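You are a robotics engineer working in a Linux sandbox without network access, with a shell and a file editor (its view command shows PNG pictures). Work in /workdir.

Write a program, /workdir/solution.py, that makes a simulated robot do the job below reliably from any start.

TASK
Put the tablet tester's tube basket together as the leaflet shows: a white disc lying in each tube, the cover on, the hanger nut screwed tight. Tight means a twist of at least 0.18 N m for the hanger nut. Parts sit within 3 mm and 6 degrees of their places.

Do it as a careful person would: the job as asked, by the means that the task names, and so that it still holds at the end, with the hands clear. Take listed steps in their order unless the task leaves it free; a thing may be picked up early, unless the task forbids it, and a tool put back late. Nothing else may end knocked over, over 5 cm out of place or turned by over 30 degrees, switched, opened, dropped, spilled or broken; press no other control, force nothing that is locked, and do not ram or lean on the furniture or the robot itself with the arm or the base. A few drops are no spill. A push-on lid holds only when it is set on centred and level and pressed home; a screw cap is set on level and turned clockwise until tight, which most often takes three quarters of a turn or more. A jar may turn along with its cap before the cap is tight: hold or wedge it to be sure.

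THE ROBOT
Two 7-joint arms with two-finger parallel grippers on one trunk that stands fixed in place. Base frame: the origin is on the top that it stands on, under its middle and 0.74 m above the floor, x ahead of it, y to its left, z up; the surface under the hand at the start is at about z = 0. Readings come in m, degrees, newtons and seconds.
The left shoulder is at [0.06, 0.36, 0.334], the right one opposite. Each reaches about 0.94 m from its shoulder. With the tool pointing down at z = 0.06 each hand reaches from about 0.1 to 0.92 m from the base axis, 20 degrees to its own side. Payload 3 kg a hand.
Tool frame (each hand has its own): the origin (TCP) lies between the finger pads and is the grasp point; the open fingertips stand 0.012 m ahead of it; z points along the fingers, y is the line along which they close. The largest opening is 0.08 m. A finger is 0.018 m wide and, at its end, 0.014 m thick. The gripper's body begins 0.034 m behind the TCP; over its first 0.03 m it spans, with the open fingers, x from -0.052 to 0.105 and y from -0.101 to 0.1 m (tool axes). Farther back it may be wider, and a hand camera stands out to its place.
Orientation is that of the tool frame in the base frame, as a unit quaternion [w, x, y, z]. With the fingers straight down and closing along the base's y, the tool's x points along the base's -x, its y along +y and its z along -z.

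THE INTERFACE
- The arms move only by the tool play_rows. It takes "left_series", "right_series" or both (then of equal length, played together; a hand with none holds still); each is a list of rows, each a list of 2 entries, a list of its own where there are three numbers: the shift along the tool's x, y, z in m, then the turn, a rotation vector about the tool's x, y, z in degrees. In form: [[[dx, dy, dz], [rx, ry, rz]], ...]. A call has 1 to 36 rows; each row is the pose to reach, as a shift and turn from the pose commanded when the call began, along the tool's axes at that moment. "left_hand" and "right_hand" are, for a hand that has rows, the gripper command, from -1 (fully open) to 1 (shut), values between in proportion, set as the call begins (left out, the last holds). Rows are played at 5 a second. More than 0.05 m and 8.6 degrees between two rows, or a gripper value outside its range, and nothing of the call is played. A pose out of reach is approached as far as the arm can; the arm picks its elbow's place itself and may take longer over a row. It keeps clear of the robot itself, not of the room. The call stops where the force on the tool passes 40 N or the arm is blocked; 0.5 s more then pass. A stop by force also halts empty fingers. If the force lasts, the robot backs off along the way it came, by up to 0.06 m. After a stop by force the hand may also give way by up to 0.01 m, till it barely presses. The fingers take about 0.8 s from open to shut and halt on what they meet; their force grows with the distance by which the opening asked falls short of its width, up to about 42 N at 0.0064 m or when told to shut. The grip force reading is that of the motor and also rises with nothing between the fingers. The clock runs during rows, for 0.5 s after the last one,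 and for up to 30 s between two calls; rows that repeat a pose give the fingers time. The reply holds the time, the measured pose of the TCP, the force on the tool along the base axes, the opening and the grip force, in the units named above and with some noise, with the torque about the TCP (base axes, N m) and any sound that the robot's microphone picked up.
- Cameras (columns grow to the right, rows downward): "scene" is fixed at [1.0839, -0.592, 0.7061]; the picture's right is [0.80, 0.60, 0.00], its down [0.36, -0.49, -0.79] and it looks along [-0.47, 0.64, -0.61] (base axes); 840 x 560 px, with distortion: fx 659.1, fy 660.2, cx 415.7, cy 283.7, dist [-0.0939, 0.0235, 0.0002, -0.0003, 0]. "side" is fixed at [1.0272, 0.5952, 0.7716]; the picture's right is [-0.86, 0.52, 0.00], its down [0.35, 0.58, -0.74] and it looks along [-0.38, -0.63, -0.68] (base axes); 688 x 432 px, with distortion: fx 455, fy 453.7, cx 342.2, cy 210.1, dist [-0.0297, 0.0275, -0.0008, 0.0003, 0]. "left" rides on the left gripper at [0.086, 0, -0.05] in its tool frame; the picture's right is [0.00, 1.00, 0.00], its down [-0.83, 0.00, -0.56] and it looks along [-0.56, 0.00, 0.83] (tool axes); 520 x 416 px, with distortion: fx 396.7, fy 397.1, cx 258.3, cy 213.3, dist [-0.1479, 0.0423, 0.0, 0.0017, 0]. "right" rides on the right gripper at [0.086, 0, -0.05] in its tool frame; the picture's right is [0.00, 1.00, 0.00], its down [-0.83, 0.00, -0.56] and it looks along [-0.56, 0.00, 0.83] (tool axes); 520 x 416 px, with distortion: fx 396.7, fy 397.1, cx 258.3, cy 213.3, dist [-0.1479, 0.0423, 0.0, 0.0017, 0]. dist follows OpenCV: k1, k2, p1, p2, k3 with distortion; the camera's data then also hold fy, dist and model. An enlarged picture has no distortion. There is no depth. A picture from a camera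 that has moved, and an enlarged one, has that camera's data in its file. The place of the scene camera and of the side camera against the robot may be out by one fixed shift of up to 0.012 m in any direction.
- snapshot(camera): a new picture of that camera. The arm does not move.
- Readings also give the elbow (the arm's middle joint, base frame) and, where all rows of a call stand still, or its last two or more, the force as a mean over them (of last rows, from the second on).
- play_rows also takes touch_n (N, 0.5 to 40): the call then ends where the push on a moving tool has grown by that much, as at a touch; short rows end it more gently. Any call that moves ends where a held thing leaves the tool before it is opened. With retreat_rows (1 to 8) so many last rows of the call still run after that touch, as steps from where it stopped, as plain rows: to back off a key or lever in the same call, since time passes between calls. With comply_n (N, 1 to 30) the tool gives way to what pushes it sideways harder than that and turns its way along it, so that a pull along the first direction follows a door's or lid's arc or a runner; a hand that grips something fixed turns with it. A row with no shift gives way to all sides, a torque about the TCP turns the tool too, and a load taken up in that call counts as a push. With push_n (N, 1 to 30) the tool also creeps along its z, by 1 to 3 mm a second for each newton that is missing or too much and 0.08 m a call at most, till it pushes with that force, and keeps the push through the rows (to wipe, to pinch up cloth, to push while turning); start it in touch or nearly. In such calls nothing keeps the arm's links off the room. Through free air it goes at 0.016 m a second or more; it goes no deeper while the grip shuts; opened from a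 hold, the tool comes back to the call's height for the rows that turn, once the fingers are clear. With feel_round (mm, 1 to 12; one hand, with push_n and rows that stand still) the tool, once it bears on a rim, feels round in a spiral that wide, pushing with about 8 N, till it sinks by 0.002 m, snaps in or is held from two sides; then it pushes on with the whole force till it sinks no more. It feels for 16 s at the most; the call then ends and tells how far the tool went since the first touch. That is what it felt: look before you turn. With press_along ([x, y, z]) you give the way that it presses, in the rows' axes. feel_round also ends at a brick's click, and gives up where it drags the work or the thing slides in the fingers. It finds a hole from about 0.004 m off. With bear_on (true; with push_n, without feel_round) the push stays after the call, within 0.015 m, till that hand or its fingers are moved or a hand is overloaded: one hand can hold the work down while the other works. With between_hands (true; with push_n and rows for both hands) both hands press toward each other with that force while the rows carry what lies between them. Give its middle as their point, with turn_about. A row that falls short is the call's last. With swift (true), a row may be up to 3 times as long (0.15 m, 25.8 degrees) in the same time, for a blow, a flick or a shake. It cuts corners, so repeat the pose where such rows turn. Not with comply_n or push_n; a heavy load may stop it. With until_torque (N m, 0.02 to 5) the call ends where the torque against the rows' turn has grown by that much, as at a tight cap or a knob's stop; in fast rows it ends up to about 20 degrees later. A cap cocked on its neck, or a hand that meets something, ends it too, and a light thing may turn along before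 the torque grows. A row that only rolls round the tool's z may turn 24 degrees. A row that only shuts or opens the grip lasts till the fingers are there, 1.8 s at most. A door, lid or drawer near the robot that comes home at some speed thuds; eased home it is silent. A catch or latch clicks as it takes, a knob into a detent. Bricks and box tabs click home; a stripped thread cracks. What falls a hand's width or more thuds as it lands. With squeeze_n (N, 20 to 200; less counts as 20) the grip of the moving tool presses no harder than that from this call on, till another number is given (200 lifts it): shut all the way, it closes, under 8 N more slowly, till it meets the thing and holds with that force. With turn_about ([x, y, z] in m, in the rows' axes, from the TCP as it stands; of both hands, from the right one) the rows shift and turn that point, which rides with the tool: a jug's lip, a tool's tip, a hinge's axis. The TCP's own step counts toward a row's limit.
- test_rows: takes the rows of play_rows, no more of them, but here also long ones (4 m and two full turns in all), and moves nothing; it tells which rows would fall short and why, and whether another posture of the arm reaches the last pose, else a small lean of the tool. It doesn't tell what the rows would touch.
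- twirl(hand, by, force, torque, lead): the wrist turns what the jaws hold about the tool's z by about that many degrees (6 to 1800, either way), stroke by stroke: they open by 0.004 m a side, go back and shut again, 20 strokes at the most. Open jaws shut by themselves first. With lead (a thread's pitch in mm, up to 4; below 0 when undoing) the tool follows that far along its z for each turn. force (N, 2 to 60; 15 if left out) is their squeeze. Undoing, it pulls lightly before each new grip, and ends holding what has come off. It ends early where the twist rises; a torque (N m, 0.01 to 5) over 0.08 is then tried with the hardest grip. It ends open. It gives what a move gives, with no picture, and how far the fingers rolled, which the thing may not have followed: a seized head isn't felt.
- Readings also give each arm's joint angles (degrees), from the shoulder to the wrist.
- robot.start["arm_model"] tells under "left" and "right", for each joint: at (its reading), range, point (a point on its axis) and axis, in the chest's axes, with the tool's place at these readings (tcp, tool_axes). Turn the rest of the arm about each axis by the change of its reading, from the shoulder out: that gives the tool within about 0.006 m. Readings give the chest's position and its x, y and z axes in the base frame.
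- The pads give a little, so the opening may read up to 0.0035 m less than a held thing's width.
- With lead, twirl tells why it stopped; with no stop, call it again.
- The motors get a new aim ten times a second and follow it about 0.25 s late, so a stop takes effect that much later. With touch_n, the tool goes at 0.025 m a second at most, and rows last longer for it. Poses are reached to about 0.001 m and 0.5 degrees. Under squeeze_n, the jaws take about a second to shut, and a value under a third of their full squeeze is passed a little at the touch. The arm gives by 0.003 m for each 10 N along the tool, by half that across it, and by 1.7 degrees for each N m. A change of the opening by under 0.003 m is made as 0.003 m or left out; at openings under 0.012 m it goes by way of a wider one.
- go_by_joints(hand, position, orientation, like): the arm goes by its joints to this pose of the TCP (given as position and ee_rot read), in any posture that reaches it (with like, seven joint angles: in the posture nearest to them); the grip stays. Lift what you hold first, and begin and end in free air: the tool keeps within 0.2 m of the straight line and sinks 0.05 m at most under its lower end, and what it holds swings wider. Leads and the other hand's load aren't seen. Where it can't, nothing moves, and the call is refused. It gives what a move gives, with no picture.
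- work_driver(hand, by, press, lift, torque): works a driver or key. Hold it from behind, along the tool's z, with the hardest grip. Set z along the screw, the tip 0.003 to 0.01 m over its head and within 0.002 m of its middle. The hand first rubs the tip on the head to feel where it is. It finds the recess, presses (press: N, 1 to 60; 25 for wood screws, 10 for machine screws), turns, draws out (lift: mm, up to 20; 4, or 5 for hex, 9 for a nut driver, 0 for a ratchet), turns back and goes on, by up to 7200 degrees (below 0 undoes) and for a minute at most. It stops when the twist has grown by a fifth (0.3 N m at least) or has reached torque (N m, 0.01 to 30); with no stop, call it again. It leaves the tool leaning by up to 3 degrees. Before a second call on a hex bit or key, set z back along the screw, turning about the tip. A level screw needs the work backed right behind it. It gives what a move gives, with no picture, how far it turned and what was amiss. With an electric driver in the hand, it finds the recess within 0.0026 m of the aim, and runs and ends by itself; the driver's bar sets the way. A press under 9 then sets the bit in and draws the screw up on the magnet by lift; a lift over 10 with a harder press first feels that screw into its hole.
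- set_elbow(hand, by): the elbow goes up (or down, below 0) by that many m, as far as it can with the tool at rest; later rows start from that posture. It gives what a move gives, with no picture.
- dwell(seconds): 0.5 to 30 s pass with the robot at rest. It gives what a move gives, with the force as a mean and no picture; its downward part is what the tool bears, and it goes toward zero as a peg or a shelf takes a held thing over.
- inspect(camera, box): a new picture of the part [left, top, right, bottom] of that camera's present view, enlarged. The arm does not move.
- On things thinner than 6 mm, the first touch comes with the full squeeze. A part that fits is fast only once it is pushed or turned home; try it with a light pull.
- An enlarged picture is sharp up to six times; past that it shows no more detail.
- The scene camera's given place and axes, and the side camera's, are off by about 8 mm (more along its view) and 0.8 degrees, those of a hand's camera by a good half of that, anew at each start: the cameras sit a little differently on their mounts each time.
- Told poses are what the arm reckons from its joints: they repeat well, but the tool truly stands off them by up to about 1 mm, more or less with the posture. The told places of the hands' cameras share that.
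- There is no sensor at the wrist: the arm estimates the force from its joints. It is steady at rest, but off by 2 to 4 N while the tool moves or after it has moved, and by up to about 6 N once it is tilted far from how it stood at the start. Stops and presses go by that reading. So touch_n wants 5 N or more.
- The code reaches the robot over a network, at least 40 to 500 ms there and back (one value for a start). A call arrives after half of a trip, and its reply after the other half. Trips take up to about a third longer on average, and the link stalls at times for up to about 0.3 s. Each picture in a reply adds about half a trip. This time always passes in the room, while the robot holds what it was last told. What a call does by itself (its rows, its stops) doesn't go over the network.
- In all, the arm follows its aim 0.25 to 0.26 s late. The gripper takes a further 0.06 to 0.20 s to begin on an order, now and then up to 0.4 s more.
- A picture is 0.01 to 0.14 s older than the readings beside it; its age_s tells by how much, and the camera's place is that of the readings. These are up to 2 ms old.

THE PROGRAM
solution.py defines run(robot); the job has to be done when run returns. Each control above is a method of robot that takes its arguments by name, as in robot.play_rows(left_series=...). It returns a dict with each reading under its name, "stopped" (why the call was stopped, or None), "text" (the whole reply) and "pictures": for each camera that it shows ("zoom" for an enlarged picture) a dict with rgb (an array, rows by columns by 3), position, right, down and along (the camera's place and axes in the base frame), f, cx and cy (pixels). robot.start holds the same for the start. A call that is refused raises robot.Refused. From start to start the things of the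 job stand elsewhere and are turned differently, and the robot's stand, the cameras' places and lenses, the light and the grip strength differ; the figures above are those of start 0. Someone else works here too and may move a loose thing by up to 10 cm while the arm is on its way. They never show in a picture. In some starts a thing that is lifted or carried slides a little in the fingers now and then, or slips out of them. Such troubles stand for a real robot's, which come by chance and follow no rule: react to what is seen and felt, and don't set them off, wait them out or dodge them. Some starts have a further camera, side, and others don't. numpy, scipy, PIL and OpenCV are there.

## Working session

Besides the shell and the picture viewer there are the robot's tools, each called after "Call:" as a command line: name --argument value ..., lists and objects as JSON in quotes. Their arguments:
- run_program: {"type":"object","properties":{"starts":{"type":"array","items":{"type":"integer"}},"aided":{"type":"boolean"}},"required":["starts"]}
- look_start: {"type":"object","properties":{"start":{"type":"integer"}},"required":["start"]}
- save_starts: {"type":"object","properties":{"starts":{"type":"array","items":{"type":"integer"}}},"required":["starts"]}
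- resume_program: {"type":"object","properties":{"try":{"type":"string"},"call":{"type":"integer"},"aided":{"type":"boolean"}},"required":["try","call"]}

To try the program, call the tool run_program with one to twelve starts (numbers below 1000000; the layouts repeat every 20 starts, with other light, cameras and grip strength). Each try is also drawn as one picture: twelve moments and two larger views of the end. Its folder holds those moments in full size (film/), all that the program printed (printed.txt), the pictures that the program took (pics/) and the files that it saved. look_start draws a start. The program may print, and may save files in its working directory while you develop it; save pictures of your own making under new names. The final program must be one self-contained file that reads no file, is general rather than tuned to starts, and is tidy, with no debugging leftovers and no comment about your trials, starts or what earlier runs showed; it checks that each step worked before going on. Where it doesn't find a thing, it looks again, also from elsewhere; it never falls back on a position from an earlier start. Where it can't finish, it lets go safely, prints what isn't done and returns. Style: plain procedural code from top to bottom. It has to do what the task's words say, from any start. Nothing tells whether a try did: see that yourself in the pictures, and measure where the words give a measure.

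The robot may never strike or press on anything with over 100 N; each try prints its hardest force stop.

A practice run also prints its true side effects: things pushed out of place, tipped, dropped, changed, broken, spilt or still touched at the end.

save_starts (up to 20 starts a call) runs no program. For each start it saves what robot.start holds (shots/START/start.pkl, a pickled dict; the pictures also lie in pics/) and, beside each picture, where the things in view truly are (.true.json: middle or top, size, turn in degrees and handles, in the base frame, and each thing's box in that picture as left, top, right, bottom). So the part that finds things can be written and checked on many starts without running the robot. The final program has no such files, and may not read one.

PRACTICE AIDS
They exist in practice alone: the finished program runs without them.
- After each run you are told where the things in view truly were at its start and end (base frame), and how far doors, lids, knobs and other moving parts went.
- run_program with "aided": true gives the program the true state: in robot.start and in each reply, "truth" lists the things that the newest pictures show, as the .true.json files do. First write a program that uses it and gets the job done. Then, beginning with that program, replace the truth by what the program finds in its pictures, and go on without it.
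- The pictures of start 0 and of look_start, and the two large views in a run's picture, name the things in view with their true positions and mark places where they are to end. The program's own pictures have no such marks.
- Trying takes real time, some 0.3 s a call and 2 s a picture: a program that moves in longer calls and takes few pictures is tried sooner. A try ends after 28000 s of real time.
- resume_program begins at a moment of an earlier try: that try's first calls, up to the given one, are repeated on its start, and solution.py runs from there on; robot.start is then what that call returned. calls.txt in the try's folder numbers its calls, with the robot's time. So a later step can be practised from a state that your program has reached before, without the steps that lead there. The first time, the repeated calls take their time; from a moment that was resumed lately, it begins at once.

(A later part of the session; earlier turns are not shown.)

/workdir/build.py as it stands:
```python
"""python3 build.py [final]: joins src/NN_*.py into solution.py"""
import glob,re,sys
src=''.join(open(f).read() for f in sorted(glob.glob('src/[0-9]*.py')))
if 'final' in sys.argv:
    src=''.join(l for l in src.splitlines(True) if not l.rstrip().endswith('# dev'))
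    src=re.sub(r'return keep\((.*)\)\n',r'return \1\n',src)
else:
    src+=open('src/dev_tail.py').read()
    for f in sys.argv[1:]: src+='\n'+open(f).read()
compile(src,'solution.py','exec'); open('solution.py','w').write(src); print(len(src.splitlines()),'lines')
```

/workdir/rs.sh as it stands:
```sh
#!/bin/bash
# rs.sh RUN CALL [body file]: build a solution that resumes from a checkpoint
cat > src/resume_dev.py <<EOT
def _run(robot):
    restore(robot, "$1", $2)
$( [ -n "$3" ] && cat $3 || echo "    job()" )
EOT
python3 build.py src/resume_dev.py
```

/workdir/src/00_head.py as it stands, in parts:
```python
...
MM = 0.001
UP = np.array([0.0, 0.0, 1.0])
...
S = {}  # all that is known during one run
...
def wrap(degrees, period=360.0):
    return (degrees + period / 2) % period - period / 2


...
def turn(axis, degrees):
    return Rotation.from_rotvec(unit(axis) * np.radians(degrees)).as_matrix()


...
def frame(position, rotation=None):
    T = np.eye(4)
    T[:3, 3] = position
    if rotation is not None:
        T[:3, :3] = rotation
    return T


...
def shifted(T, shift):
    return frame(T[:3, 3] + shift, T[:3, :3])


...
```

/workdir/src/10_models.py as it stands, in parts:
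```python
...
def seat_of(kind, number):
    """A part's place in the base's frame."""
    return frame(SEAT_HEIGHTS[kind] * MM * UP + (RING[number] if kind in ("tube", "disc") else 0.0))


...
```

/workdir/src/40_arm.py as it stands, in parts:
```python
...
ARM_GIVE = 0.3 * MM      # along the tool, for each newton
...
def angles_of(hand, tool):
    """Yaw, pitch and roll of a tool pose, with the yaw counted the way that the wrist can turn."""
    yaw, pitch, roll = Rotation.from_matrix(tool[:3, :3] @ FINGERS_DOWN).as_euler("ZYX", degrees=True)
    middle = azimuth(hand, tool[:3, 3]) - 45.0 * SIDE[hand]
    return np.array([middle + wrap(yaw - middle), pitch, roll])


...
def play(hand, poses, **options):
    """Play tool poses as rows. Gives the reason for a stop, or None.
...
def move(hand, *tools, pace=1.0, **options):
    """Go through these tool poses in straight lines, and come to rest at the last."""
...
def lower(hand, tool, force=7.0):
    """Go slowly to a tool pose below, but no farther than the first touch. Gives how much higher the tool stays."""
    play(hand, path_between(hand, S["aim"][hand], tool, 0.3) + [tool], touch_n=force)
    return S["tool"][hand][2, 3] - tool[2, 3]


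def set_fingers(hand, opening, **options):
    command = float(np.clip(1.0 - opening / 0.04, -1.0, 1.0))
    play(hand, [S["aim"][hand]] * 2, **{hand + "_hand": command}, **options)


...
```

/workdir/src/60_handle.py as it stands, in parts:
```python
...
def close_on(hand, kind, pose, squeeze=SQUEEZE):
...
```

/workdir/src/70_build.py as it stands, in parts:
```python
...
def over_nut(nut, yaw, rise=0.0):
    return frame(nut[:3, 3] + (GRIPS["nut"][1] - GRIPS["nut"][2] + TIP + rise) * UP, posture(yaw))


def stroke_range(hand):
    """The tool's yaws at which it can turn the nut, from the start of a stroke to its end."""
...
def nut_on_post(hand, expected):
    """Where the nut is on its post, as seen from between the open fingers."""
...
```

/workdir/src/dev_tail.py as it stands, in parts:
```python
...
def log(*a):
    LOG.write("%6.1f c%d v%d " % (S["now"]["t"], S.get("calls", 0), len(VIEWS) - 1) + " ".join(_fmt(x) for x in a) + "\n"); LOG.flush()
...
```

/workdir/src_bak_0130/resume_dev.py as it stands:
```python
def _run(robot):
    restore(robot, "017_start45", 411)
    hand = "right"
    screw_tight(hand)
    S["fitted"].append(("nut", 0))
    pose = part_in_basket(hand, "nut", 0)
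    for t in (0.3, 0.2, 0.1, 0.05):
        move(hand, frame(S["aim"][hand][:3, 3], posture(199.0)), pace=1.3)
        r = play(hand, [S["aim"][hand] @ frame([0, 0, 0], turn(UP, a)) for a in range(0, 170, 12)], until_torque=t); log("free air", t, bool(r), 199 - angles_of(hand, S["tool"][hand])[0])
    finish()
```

```bash
cd /workdir && grep -E "REL|PALM|DID|stroke|gripped" runs/026_start45/log.txt | cut -c8- | awk '/REL/{printf "\n%s %s | ", $4,$5} /PALM/{printf "palm %s | ", $4} /gripped/{printf "F %s | ", $5} / stroke /{printf "%s %s z %s->%s T %s | ", $4,$5,$8,$11,$15} /DID/{printf "asked %s %s", $4,$5}'; grep -c -i "crack\|sound" runs/026_start45/log.txt
```

```text
[-17.00 7.00] | palm 1.81 | F 21.50 | False 216.09 z 122.33]->121.70] T -0.25 | asked 216 0.30
[128.00 7.00] | palm 1.85 | F 21.00 | False 215.66 z 121.74]->120.90] T -0.20 | asked 216 0.30
[-87.00 7.00] | palm 1.58 | F 21.10 | False 215.99 z 120.70]->120.30] T -0.18 | asked 216 0.30
[57.00 7.00] | palm 2.11 | F 21.60 | False 216.06 z 120.80]->119.70] T -0.09 | asked 216 0.30
[-157.00 5.00] | palm 2.01 | F 21.60 | False 215.84 z 120.10]->119.10] T -0.10 | asked 216 0.30
[-14.00 5.00] | palm 1.81 | F 21.90 | False 215.84 z 119.30]->118.50] T -0.22 | asked 216 0.30
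[134.00 2.00] | palm 1.80 | F 21.70 | False 215.73 z 118.80]->118.10] T -0.13 | asked 216 0.30
[-77.00 1.00] | palm 1.77 | F 21.80 | False 216.28 z 118.24]->117.50] T -0.08 | asked 216 0.30
[69.00 1.00] | palm 1.98 | F 21.30 | False 205.77 z 117.60]->116.80] T -0.09 | asked 206 0.30
[-136.00 1.00] | palm 1.88 | F 21.00 | False 90.05 z 116.90]->116.50] T -0.03 | asked 90 0.30
[136.00 1.00] | palm 1.86 | F 21.30 | True 16.87 z 116.70]->116.90] T -0.09 | asked 34 0.15
[121.00 1.00] | palm 1.91 | F 21.20 | True 8.94 z 116.70]->116.70] T -0.03 | asked 34 0.20
[112.00 1.00] | palm 1.95 | F 21.40 | True 2.45 z 115.98]->116.90] T -0.05 | asked 34 0.25
[110.00 1.00] | palm 1.94 | F 21.20 | True 5.62 z 116.70]->116.90] T -0.18 | asked 34 0.30
[105.00 1.00] | palm 1.97 | F 21.80 | False 59.34 z 116.70]->116.50] T 0.07 | asked 60 1.00
[71.00 -3.00] | palm 2.05 | F 44.10 | True 14.80 z 116.60]->116.70] T -0.10 | asked 34 0.30
[70.00 -4.00] | palm 2.00 | F 43.90 | True 17.79 z 116.70]->116.50] T -0.07 | asked 34 0.40
[69.00 -6.00] | palm 1.69 | F 44.20 | True 0.80 z 116.50]->116.50] T -0.08 | asked 34 0.50
[69.00 -6.00] | palm 2.19 | F 44.00 | False 28.91 z 116.73]->116.50] T 0.16 | asked 30 1.00
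[65.00 -11.00] | palm 2.02 | F 43.80 | False 3.33 z 116.60]->116.60] T 0.06 | asked 4 1.000
```

```bash
cd /workdir && grep -n CHECKPOINT runs/026_start45/log.txt; cat > src/b1.txt <<'E'
    hand = "right"; yaws = stroke_range(hand)
    def rel():
        T = {t["name"][-3:]: t["yaw"] for t in S.get("dev truth") or []}
        return (wrap(T["nut"] - T["ase"] - 150) + 150 if "nut" in T and "ase" in T else None, T.get("ase"))
    nut, opening = S["basket"] @ seat_of("nut", 0), 0.04
    nut = frame(nut[:3, 3])
    def look(yaw):
        nonlocal nut
        move(hand, over_nut(nut, angles_of(hand, S["aim"][hand])[0], 6 * MM), pace=0.5)
        move(hand, over_nut(nut, yaws[0], 6 * MM), pace=1.3)
        nut = nut_on_post(hand, nut)
        return rel()
    def one(deg, step, tq, sq, push=20.0):
        yaw = yaws[0] if deg > 0 else yaws[0] + deg
        move(hand, over_nut(nut, yaw, 6 * MM), pace=1.3)
        move(hand, over_nut(nut, yaw, 0.0), pace=0.4)
        if push: lower(hand, over_nut(nut, yaw, -6 * MM), 6.0)
        close_on(hand, "nut", nut, sq)
        start = S["aim"][hand]
        angles = np.r_[0.0, np.linspace(0.0, deg, int(np.ceil(abs(deg) / step)) + 1)]
        opts = dict(push_n=push) if push else {}
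        if tq: opts["until_torque"] = tq
        stopped = play(hand, [start @ frame([0, 0, 0], turn(UP, a)) for a in angles], **opts)
        went, T = angles_of(hand, start)[0] - angles_of(hand, S["tool"][hand])[0], S["now"]["right_wrist_torque"][2]
        if not stopped and push:
            S["aim"][hand] = shifted(S["tool"][hand], -ARM_GIVE * push * UP)
            play(hand, [S["tool"][hand]] * 3)
        S["held"][hand] = None
        set_fingers(hand, opening)
        nut[:2, 3] = S["tool"][hand][:2, 3]
        r = look(0)
        if deg > 0: log("TRIAL", deg, step, tq, sq, push, "->", (stopped or "")[32:55], went, "T", T, "rel", r)
        return r
    r = look(0)
    for step, tq, sq, push in ((8, 0, 40, 20), (20, 0, 40, 20), (8, 0, 21, 20), (20, 0, 21, 20), (8, .4, 40, 20), (8, .5, 40, 20), (8, .6, 40, 20), (8, .4, 21, 20), (8, .5, 21, 20), (8, 0, 40, 28), (8, 0, 21, 28), (8, 0, 21, 0)):
        for _ in range(3):
            if r[0] is not None and r[0] > 130: break
            r = one(-90, 20, 0, 40)
        r = one((r[0] or 160) - 20, step, tq, float(sq), float(push))
E
./rs.sh 026_start45 $(grep CHECKPOINT runs/026_start45/log.txt | awk '{print $5}') src/b1.txt
```

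```text
82: 887.0 c498 v8 CHECKPOINT 498 fitted 16
2068 lines
```

Call:
resume_program --try "026_start45" --call 498 --aided true

```text
start 45: the program ran to its end; ended at 1470 s after 401 calls; force stops 0; side effects: none; picture: runs/027_start45/film.png
truly, at the start (base frame, m): basket base middle [0.579, -0.011, 0.063], turned 7.0 degrees; basket spacer middle [0.656, 0.009, 0.027], turned -165.0 degrees; basket guide plate middle [0.684, 0.175, 0.019], turned 138.0 degrees; basket tube middle [0.703, -0.26, 0.048], turned 16.0 degrees; basket disc middle [0.598, 0.356, 0.014], turned -89.0 degrees; basket tube middle [0.664, -0.116, 0.048], turned 90.0 degrees; basket disc middle [0.646, 0.08, 0.014], turned -53.0 degrees; basket tube middle [0.461, -0.031, 0.048], turned -18.0 degrees; basket disc middle [0.72, 0.3, 0.014], turned 145.0 degrees; basket tube middle [0.462, -0.32, 0.048], turned 98.0 degrees; basket disc middle [0.63, 0.27, 0.014], turned -86.0 degrees; basket tube middle [0.564, -0.106, 0.048], turned -62.0 degrees; basket disc middle [0.503, 0.082, 0.014], turned 101.0 degrees; basket tube middle [0.704, 0.043, 0.048], turned -136.0 degrees; basket disc middle [0.488, 0.38, 0.014], turned -146.0 degrees; basket cover middle [0.464, 0.267, 0.016], turned 67.0 degrees
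truly, at the end (base frame, m): basket base middle [0.602, 0.004, 0.063], turned 7.0 degrees; basket spacer middle [0.602, 0.004, 0.04], turned -113.0 degrees; basket guide plate middle [0.602, 0.003, 0.068], turned 127.0 degrees; basket tube middle [0.621, -0.021, 0.054], turned 68.0 degrees; basket disc middle [0.583, 0.028, 0.02], turned -94.0 degrees; basket tube middle [0.633, 0.007, 0.054], turned 67.0 degrees; basket disc middle [0.614, 0.032, 0.02], turned -46.0 degrees; basket tube middle [0.614, 0.032, 0.054], turned 34.0 degrees; basket disc middle [0.591, -0.025, 0.02], turned 153.0 degrees; basket tube middle [0.572, -0.001, 0.054], turned 91.0 degrees; basket disc middle [0.633, 0.007, 0.02], turned -108.0 degrees; basket tube middle [0.584, 0.028, 0.054], turned -100.0 degrees; basket disc middle [0.571, 0.0, 0.02], turned 122.0 degrees; basket tube middle [0.591, -0.025, 0.054], turned -143.0 degrees; basket disc middle [0.621, -0.021, 0.02], turned -141.0 degrees; basket cover middle [0.602, 0.003, 0.1], turned 74.0 degrees
^^^^^^^^^^^^^^^^^^^^^^^^^^^^^^^^^^^^^^^^^^^^^^^^^^^^^^^^^^^^
  File "solution.py", line 964, in move
    raise Trouble(f"the {hand} arm {'was stopped' if stopped else 'fell short'} on its way")
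<run_path>.Trouble: the right arm fell short on its way
```

```bash
cd /workdir && grep -E "TRIAL|rack|Trouble|sound" runs/027_start45/log.txt | cut -c8-170
```

```text
c541 v4 TRIAL 140 8 0 40.00 20.00 ->  140.07 T -0.23 rel [None 1.00]
c581 v8 TRIAL 140 20 0 40.00 20.00 ->  139.82 T -0.08 rel [None 4.00]
c621 v12 TRIAL 140 8 0 21.00 20.00 ->  139.75 T -0.17 rel [None 4.00]
c661 v16 TRIAL 140 20 0 21.00 20.00 ->  139.68 T -0.18 rel [None 6.00]
c701 v20 TRIAL 140 8 0.40 40.00 20.00 ->  139.71 T -0.17 rel [None 6.00]
c741 v24 TRIAL 140 8 0.50 40.00 20.00 ->  139.81 T -0.10 rel [None 6.00]
c781 v28 TRIAL 140 8 0.60 40.00 20.00 ->  139.82 T -0.12 rel [None 6.00]
c821 v32 TRIAL 140 8 0.40 21.00 20.00 ->  139.73 T -0.17 rel [None 7.00]
c861 v36 TRIAL 140 8 0.50 21.00 20.00 ->  139.51 T -0.09 rel [None 7.00]
se Trouble(f"the {hand} arm {'was stopped' if stopped else 'fell short'} on its way")
th>.Trouble: the right arm fell short on its way
```

```bash
cd /workdir && grep -E "nut on post" runs/027_start45/log.txt | cut -c8-150 | head -6; tail -14 runs/027_start45/log.txt | cut -c1-200 | head -5; python3 dv.py 027_start45 0 1 4
```

```text
c501 v0 nut on post 0.97 [587.20 -3.90 107.09] rise 0.11  [1.00]
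c511 v1 nut on post 0.97 [587.41 -3.84 107.49] rise 0.40  [1.00]
c521 v2 nut on post 0.97 [587.87 -3.54 107.47] rise 0.37  [1.00]
c531 v3 nut on post 0.97 [588.45 -3.50 107.82] rise 0.82  [1.00]
c541 v4 nut on post 0.98 [588.61 -3.03 107.47] rise 0.49  [1.00]
c551 v5 nut on post 0.97 [588.83 -2.98 107.79] rise 0.81  [1.00]
    try: _run(_Counting(robot))
         ~~~~^^^^^^^^^^^^^^^^^^
  File "solution.py", line 2068, in _run
    r = one((r[0] or 160) - 20, step, tq, float(sq), float(push))
  File "solution.py", line 2060, in one
```

View /workdir/v/a.png

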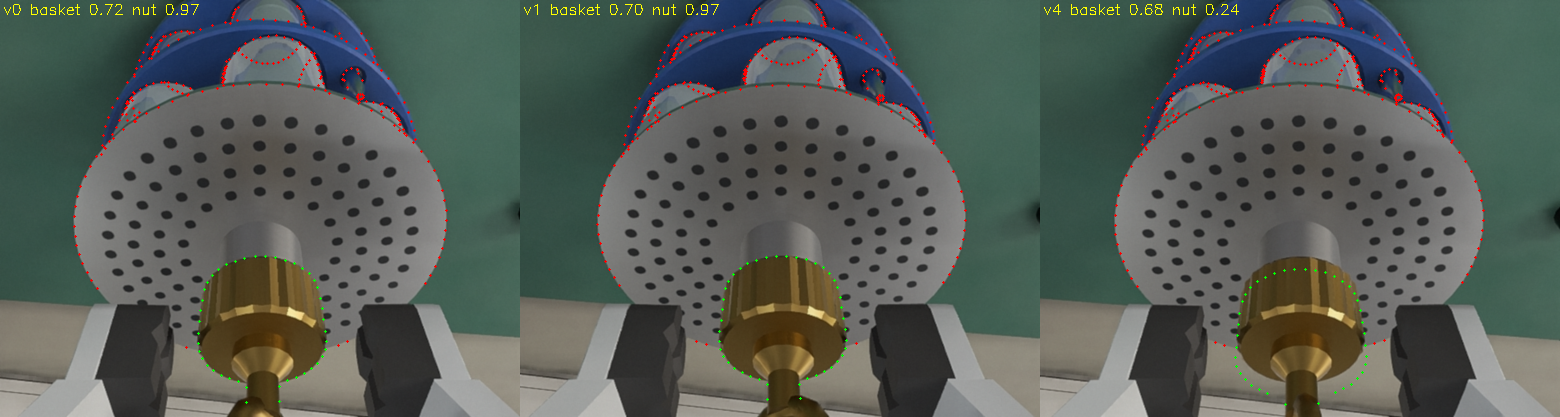

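```bash
cd /workdir && wc -l src/*.py && cat src/00_head.py src/10_models.py
```

```text
    94 src/00_head.py
    95 src/10_models.py
   227 src/20_fit.py
    36 src/30_calib.py
   316 src/35_detect.py
   252 src/40_arm.py
    94 src/50_look.py
   381 src/60_handle.py
   302 src/70_build.py
   171 src/90_run.py
    58 src/dev_tail.py
    25 src/p2.py
    41 src/p3.py
    13 src/p4.py
    43 src/probe_lib.py
    41 src/resume_dev.py
  2189 total
"""Put the disintegration tube basket together: spacer, guide plate, six tubes, six discs, cover, hanger nut.

The hand cameras survey the table and are calibrated on the basket's base. Every part is measured by fitting the
edges of its model to enlarged pictures, once where it lies and once more in the fingers. Parts that lie or lean are
first stood upright on the mat. Lengths are in metres and angles in degrees unless a name says otherwise.
"""
import cv2
import numpy as np
from scipy import ndimage
from scipy.spatial.transform import Rotation

MM = 0.001
UP = np.array([0.0, 0.0, 1.0])
HANDS = ("left", "right")
SIDE = {"left": 1.0, "right": -1.0}
S = {}  # all that is known during one run


class Trouble(Exception):
    """A step went wrong in a way that a fresh look and another attempt may mend."""


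# ---------------------------------------------------------------- geometry

def unit(v):
    v = np.asarray(v, float)
    return v / np.maximum(np.linalg.norm(v, axis=-1, keepdims=True), 1e-12)


def norm(v):
    return float(np.linalg.norm(v))


def heading(degrees):
    a = np.radians(degrees)
    return np.stack([np.cos(a), np.sin(a), 0.0 * a], axis=-1)


def bearing(v):
    return float(np.degrees(np.arctan2(v[1], v[0])))


def wrap(degrees, period=360.0):
    return (degrees + period / 2) % period - period / 2


def angle_between(a, b):
    return float(np.degrees(np.arccos(np.clip(unit(a) @ unit(b), -1.0, 1.0))))


def turn(axis, degrees):
    return Rotation.from_rotvec(unit(axis) * np.radians(degrees)).as_matrix()


def swing(a, b):
    """The smallest rotation that takes direction a to direction b."""
    axis = np.cross(unit(a), unit(b))
    if norm(axis) < 1e-9:
        axis = np.cross(a, [0.6, 0.8, 0.0])
    return turn(axis, angle_between(a, b))


def frame(position, rotation=None):
    T = np.eye(4)
    T[:3, 3] = position
    if rotation is not None:
        T[:3, :3] = rotation
    return T


def invert(T):
    return frame(-T[:3, :3].T @ T[:3, 3], T[:3, :3].T)


def carry(T, points):
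    return np.asarray(points, float) @ T[:3, :3].T + T[:3, 3]


def shifted(T, shift):
    return frame(T[:3, 3] + shift, T[:3, :3])


def nudged(T, step):
    """T shifted by step[:3] and turned about its own origin by the rotation vector step[3:] (radians)."""
    return frame(T[:3, 3] + step[:3], Rotation.from_rotvec(step[3:]).as_matrix() @ T[:3, :3])


def difference(T, T0):
    """The step that nudges T0 to T."""
    return np.r_[T[:3, 3] - T0[:3, 3], Rotation.from_matrix(T[:3, :3] @ T0[:3, :3].T).as_rotvec()]


def tilt_of(T):
    return angle_between(T[:3, 2], UP)


# ---------------------------------------------------------------- the parts

MAT_TOP = 9.0 * MM
LEAFLET = (0.42, 0.297, 25.0)                            # its width, its height and how far it leans back
RING = 31.0 * MM * heading(60.0 * np.arange(6))          # the tubes' places round the post
RODS = 41.0 * MM * heading(90.0 + 120.0 * np.arange(3))
AXIS = np.zeros((1, 3))
ROUNDING = 1.2 * MM                                      # the radius of the nut's edges


def circles(centres, z, r, rule):
    """Circular edges, given in mm. The rule tells from where the edge shows: see edge_shows."""
    return [(c[0], c[1], z * MM, r * MM, rule) for c in centres]


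def pillars(centres, z0, z1, r):
    return [(c[0], c[1], z0 * MM, z1 * MM, r * MM) for c in centres]


def solid(centres, z0, z1, r, holes=(), hole_r=0.0):
    return [(c[0], c[1], z0 * MM, z1 * MM, r * MM, holes, hole_r * MM) for c in centres]


# Each model stands on z = 0 of its own frame: circular edges, pillars whose sides show, and solids that hide edges.
MODELS = {
    "base": dict(
        circles=circles(RING, 11.75, 13.2, "near lip") + circles(RING, 6.0, 13.33, "far foot")
        + circles(AXIS, 12.25, 47.0, "far top") + circles(AXIS, 108.0, 2.0, "top") + circles(RODS, 66.0, 0.75, "top"),
        pillars=pillars(AXIS, 20.0, 106.0, 2.96) + pillars(RODS, 20.0, 61.0, 1.95),
        solids=solid(AXIS, 6.0, 11.5, 46.5, RING, 13.7) + solid(AXIS, 12.0, 106.0, 2.8) + solid(RODS, 12.0, 63.0, 1.8),
        height=108.0 * MM, radius=47.0 * MM),
    "plate": dict(
        circles=circles(RING, 4.9, 13.2, "near lip") + circles(RING, 0.4, 13.35, "far foot")
        + circles(AXIS, 5.25, 46.95, "far top") + circles(AXIS, 0.5, 46.8, "near foot")
        + circles(AXIS, 19.7, 11.0, "near top") + circles(AXIS, 19.3, 3.35, "near lip")
        + circles(RODS, 4.9, 2.37, "near lip"),
        pillars=pillars(AXIS, 7.0, 19.0, 11.0),
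        solids=solid(AXIS, 0.5, 4.8, 46.3, RING, 13.7) + solid(AXIS, 6.0, 19.2, 10.6, AXIS, 4.5),
        height=20.0 * MM, radius=47.0 * MM),
    "cover": dict(
        circles=circles(AXIS, 1.45, 45.0, "top") + circles(AXIS, 14.1, 9.0, "far top") + circles(AXIS, 14.5, 3.32, "top"),
        pillars=pillars(AXIS, 3.0, 13.0, 8.95),
        solids=solid(AXIS, 2.0, 13.8, 8.6, AXIS, 4.0),
        height=14.5 * MM, radius=45.0 * MM),
    "spacer": dict(
        circles=circles(AXIS, 35.5, 7.97, "top rim") + circles(AXIS, 34.7, 3.35, "near lip")
        + circles(AXIS, 0.6, 7.97, "foot rim"),
        pillars=pillars(AXIS, 1.0, 35.0, 7.97), solids=[], height=36.0 * MM, radius=8.0 * MM),
    "tube": dict(
        circles=circles(AXIS, 77.2, 12.87, "top rim") + circles(AXIS, 77.2, 10.9, "top")
        + circles(AXIS, 0.3, 12.87, "foot rim") + circles(AXIS, 0.3, 10.9, "underside"),
        pillars=pillars(AXIS, 2.0, 75.5, 12.87), solids=[], height=77.5 * MM, radius=12.9 * MM),
    "disc": dict(
        circles=circles(AXIS, 9.0, 10.35, "top rim") + circles(AXIS, 0.5, 10.35, "foot rim"),
        pillars=pillars(AXIS, 1.0, 8.5, 10.35), solids=[], height=9.5 * MM, radius=10.35 * MM),
    "nut": dict(
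        circles=circles(AXIS, 12.7, 11.6, "top outline") + circles(AXIS, 1.25, 11.6, "foot outline"),
        pillars=pillars(AXIS, 1.5, 12.5, 12.95) + pillars(AXIS, 20.0, 25.5, 3.0),
        solids=solid(AXIS, 0.6, 13.3, 11.9) + solid(AXIS, 13.0, 18.0, 6.0) + solid(AXIS, 18.0, 28.0, 2.2)
        + solid(AXIS, 29.0, 43.0, 5.5),
        height=44.0 * MM, radius=12.9 * MM, brass=True),
}
TUBE_MOUTH = dict(MODELS["tube"], circles=MODELS["tube"]["circles"][:2], pillars=[])
STEPS = ([("spacer", 0), ("plate", 0)] + [(kind, k) for kind in ("tube", "disc") for k in range(6)]
         + [("cover", 0), ("nut", 0)])
SEAT_HEIGHTS = {"spacer": 13.0, "plate": 49.0, "tube": 6.0, "disc": 6.0, "cover": 83.5, "nut": 98.0}


def has(kind):
    """Whether a part of this kind is on the basket."""
    return (kind, 0) in S["fitted"]


def seat_of(kind, number):
    """A part's place in the base's frame."""
    return frame(SEAT_HEIGHTS[kind] * MM * UP + (RING[number] if kind in ("tube", "disc") else 0.0))


def basket_model():
    """The edges of the base with all that has been put on it, but for the parts that lie too deep to show well."""
    whole = dict(circles=[], pillars=[], solids=[])
    for kind, seat in [("base", np.eye(4))] + [(kind, seat_of(kind, number)) for kind, number in S["fitted"]]:
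        x, y, z = seat[:3, 3]
        model = MODELS[kind]
        if kind not in ("disc", "spacer"):
            whole["circles"] += [(a + x, b + y, c + z, *rest) for a, b, c, *rest in model["circles"]]
            whole["pillars"] += [(a + x, b + y, c + z, d + z, r) for a, b, c, d, r in model["pillars"]]
            whole["solids"] += [(a + x, b + y, c + z, d + z, *rest) for a, b, c, d, *rest in model["solids"]]
        if kind == "spacer":
            whole["solids"] += solid(AXIS, 13.0, 49.0, 8.3)
        if kind == "cover":
            whole["solids"] += solid(AXIS, 83.0, 84.0, 44.3)
    return whole
```

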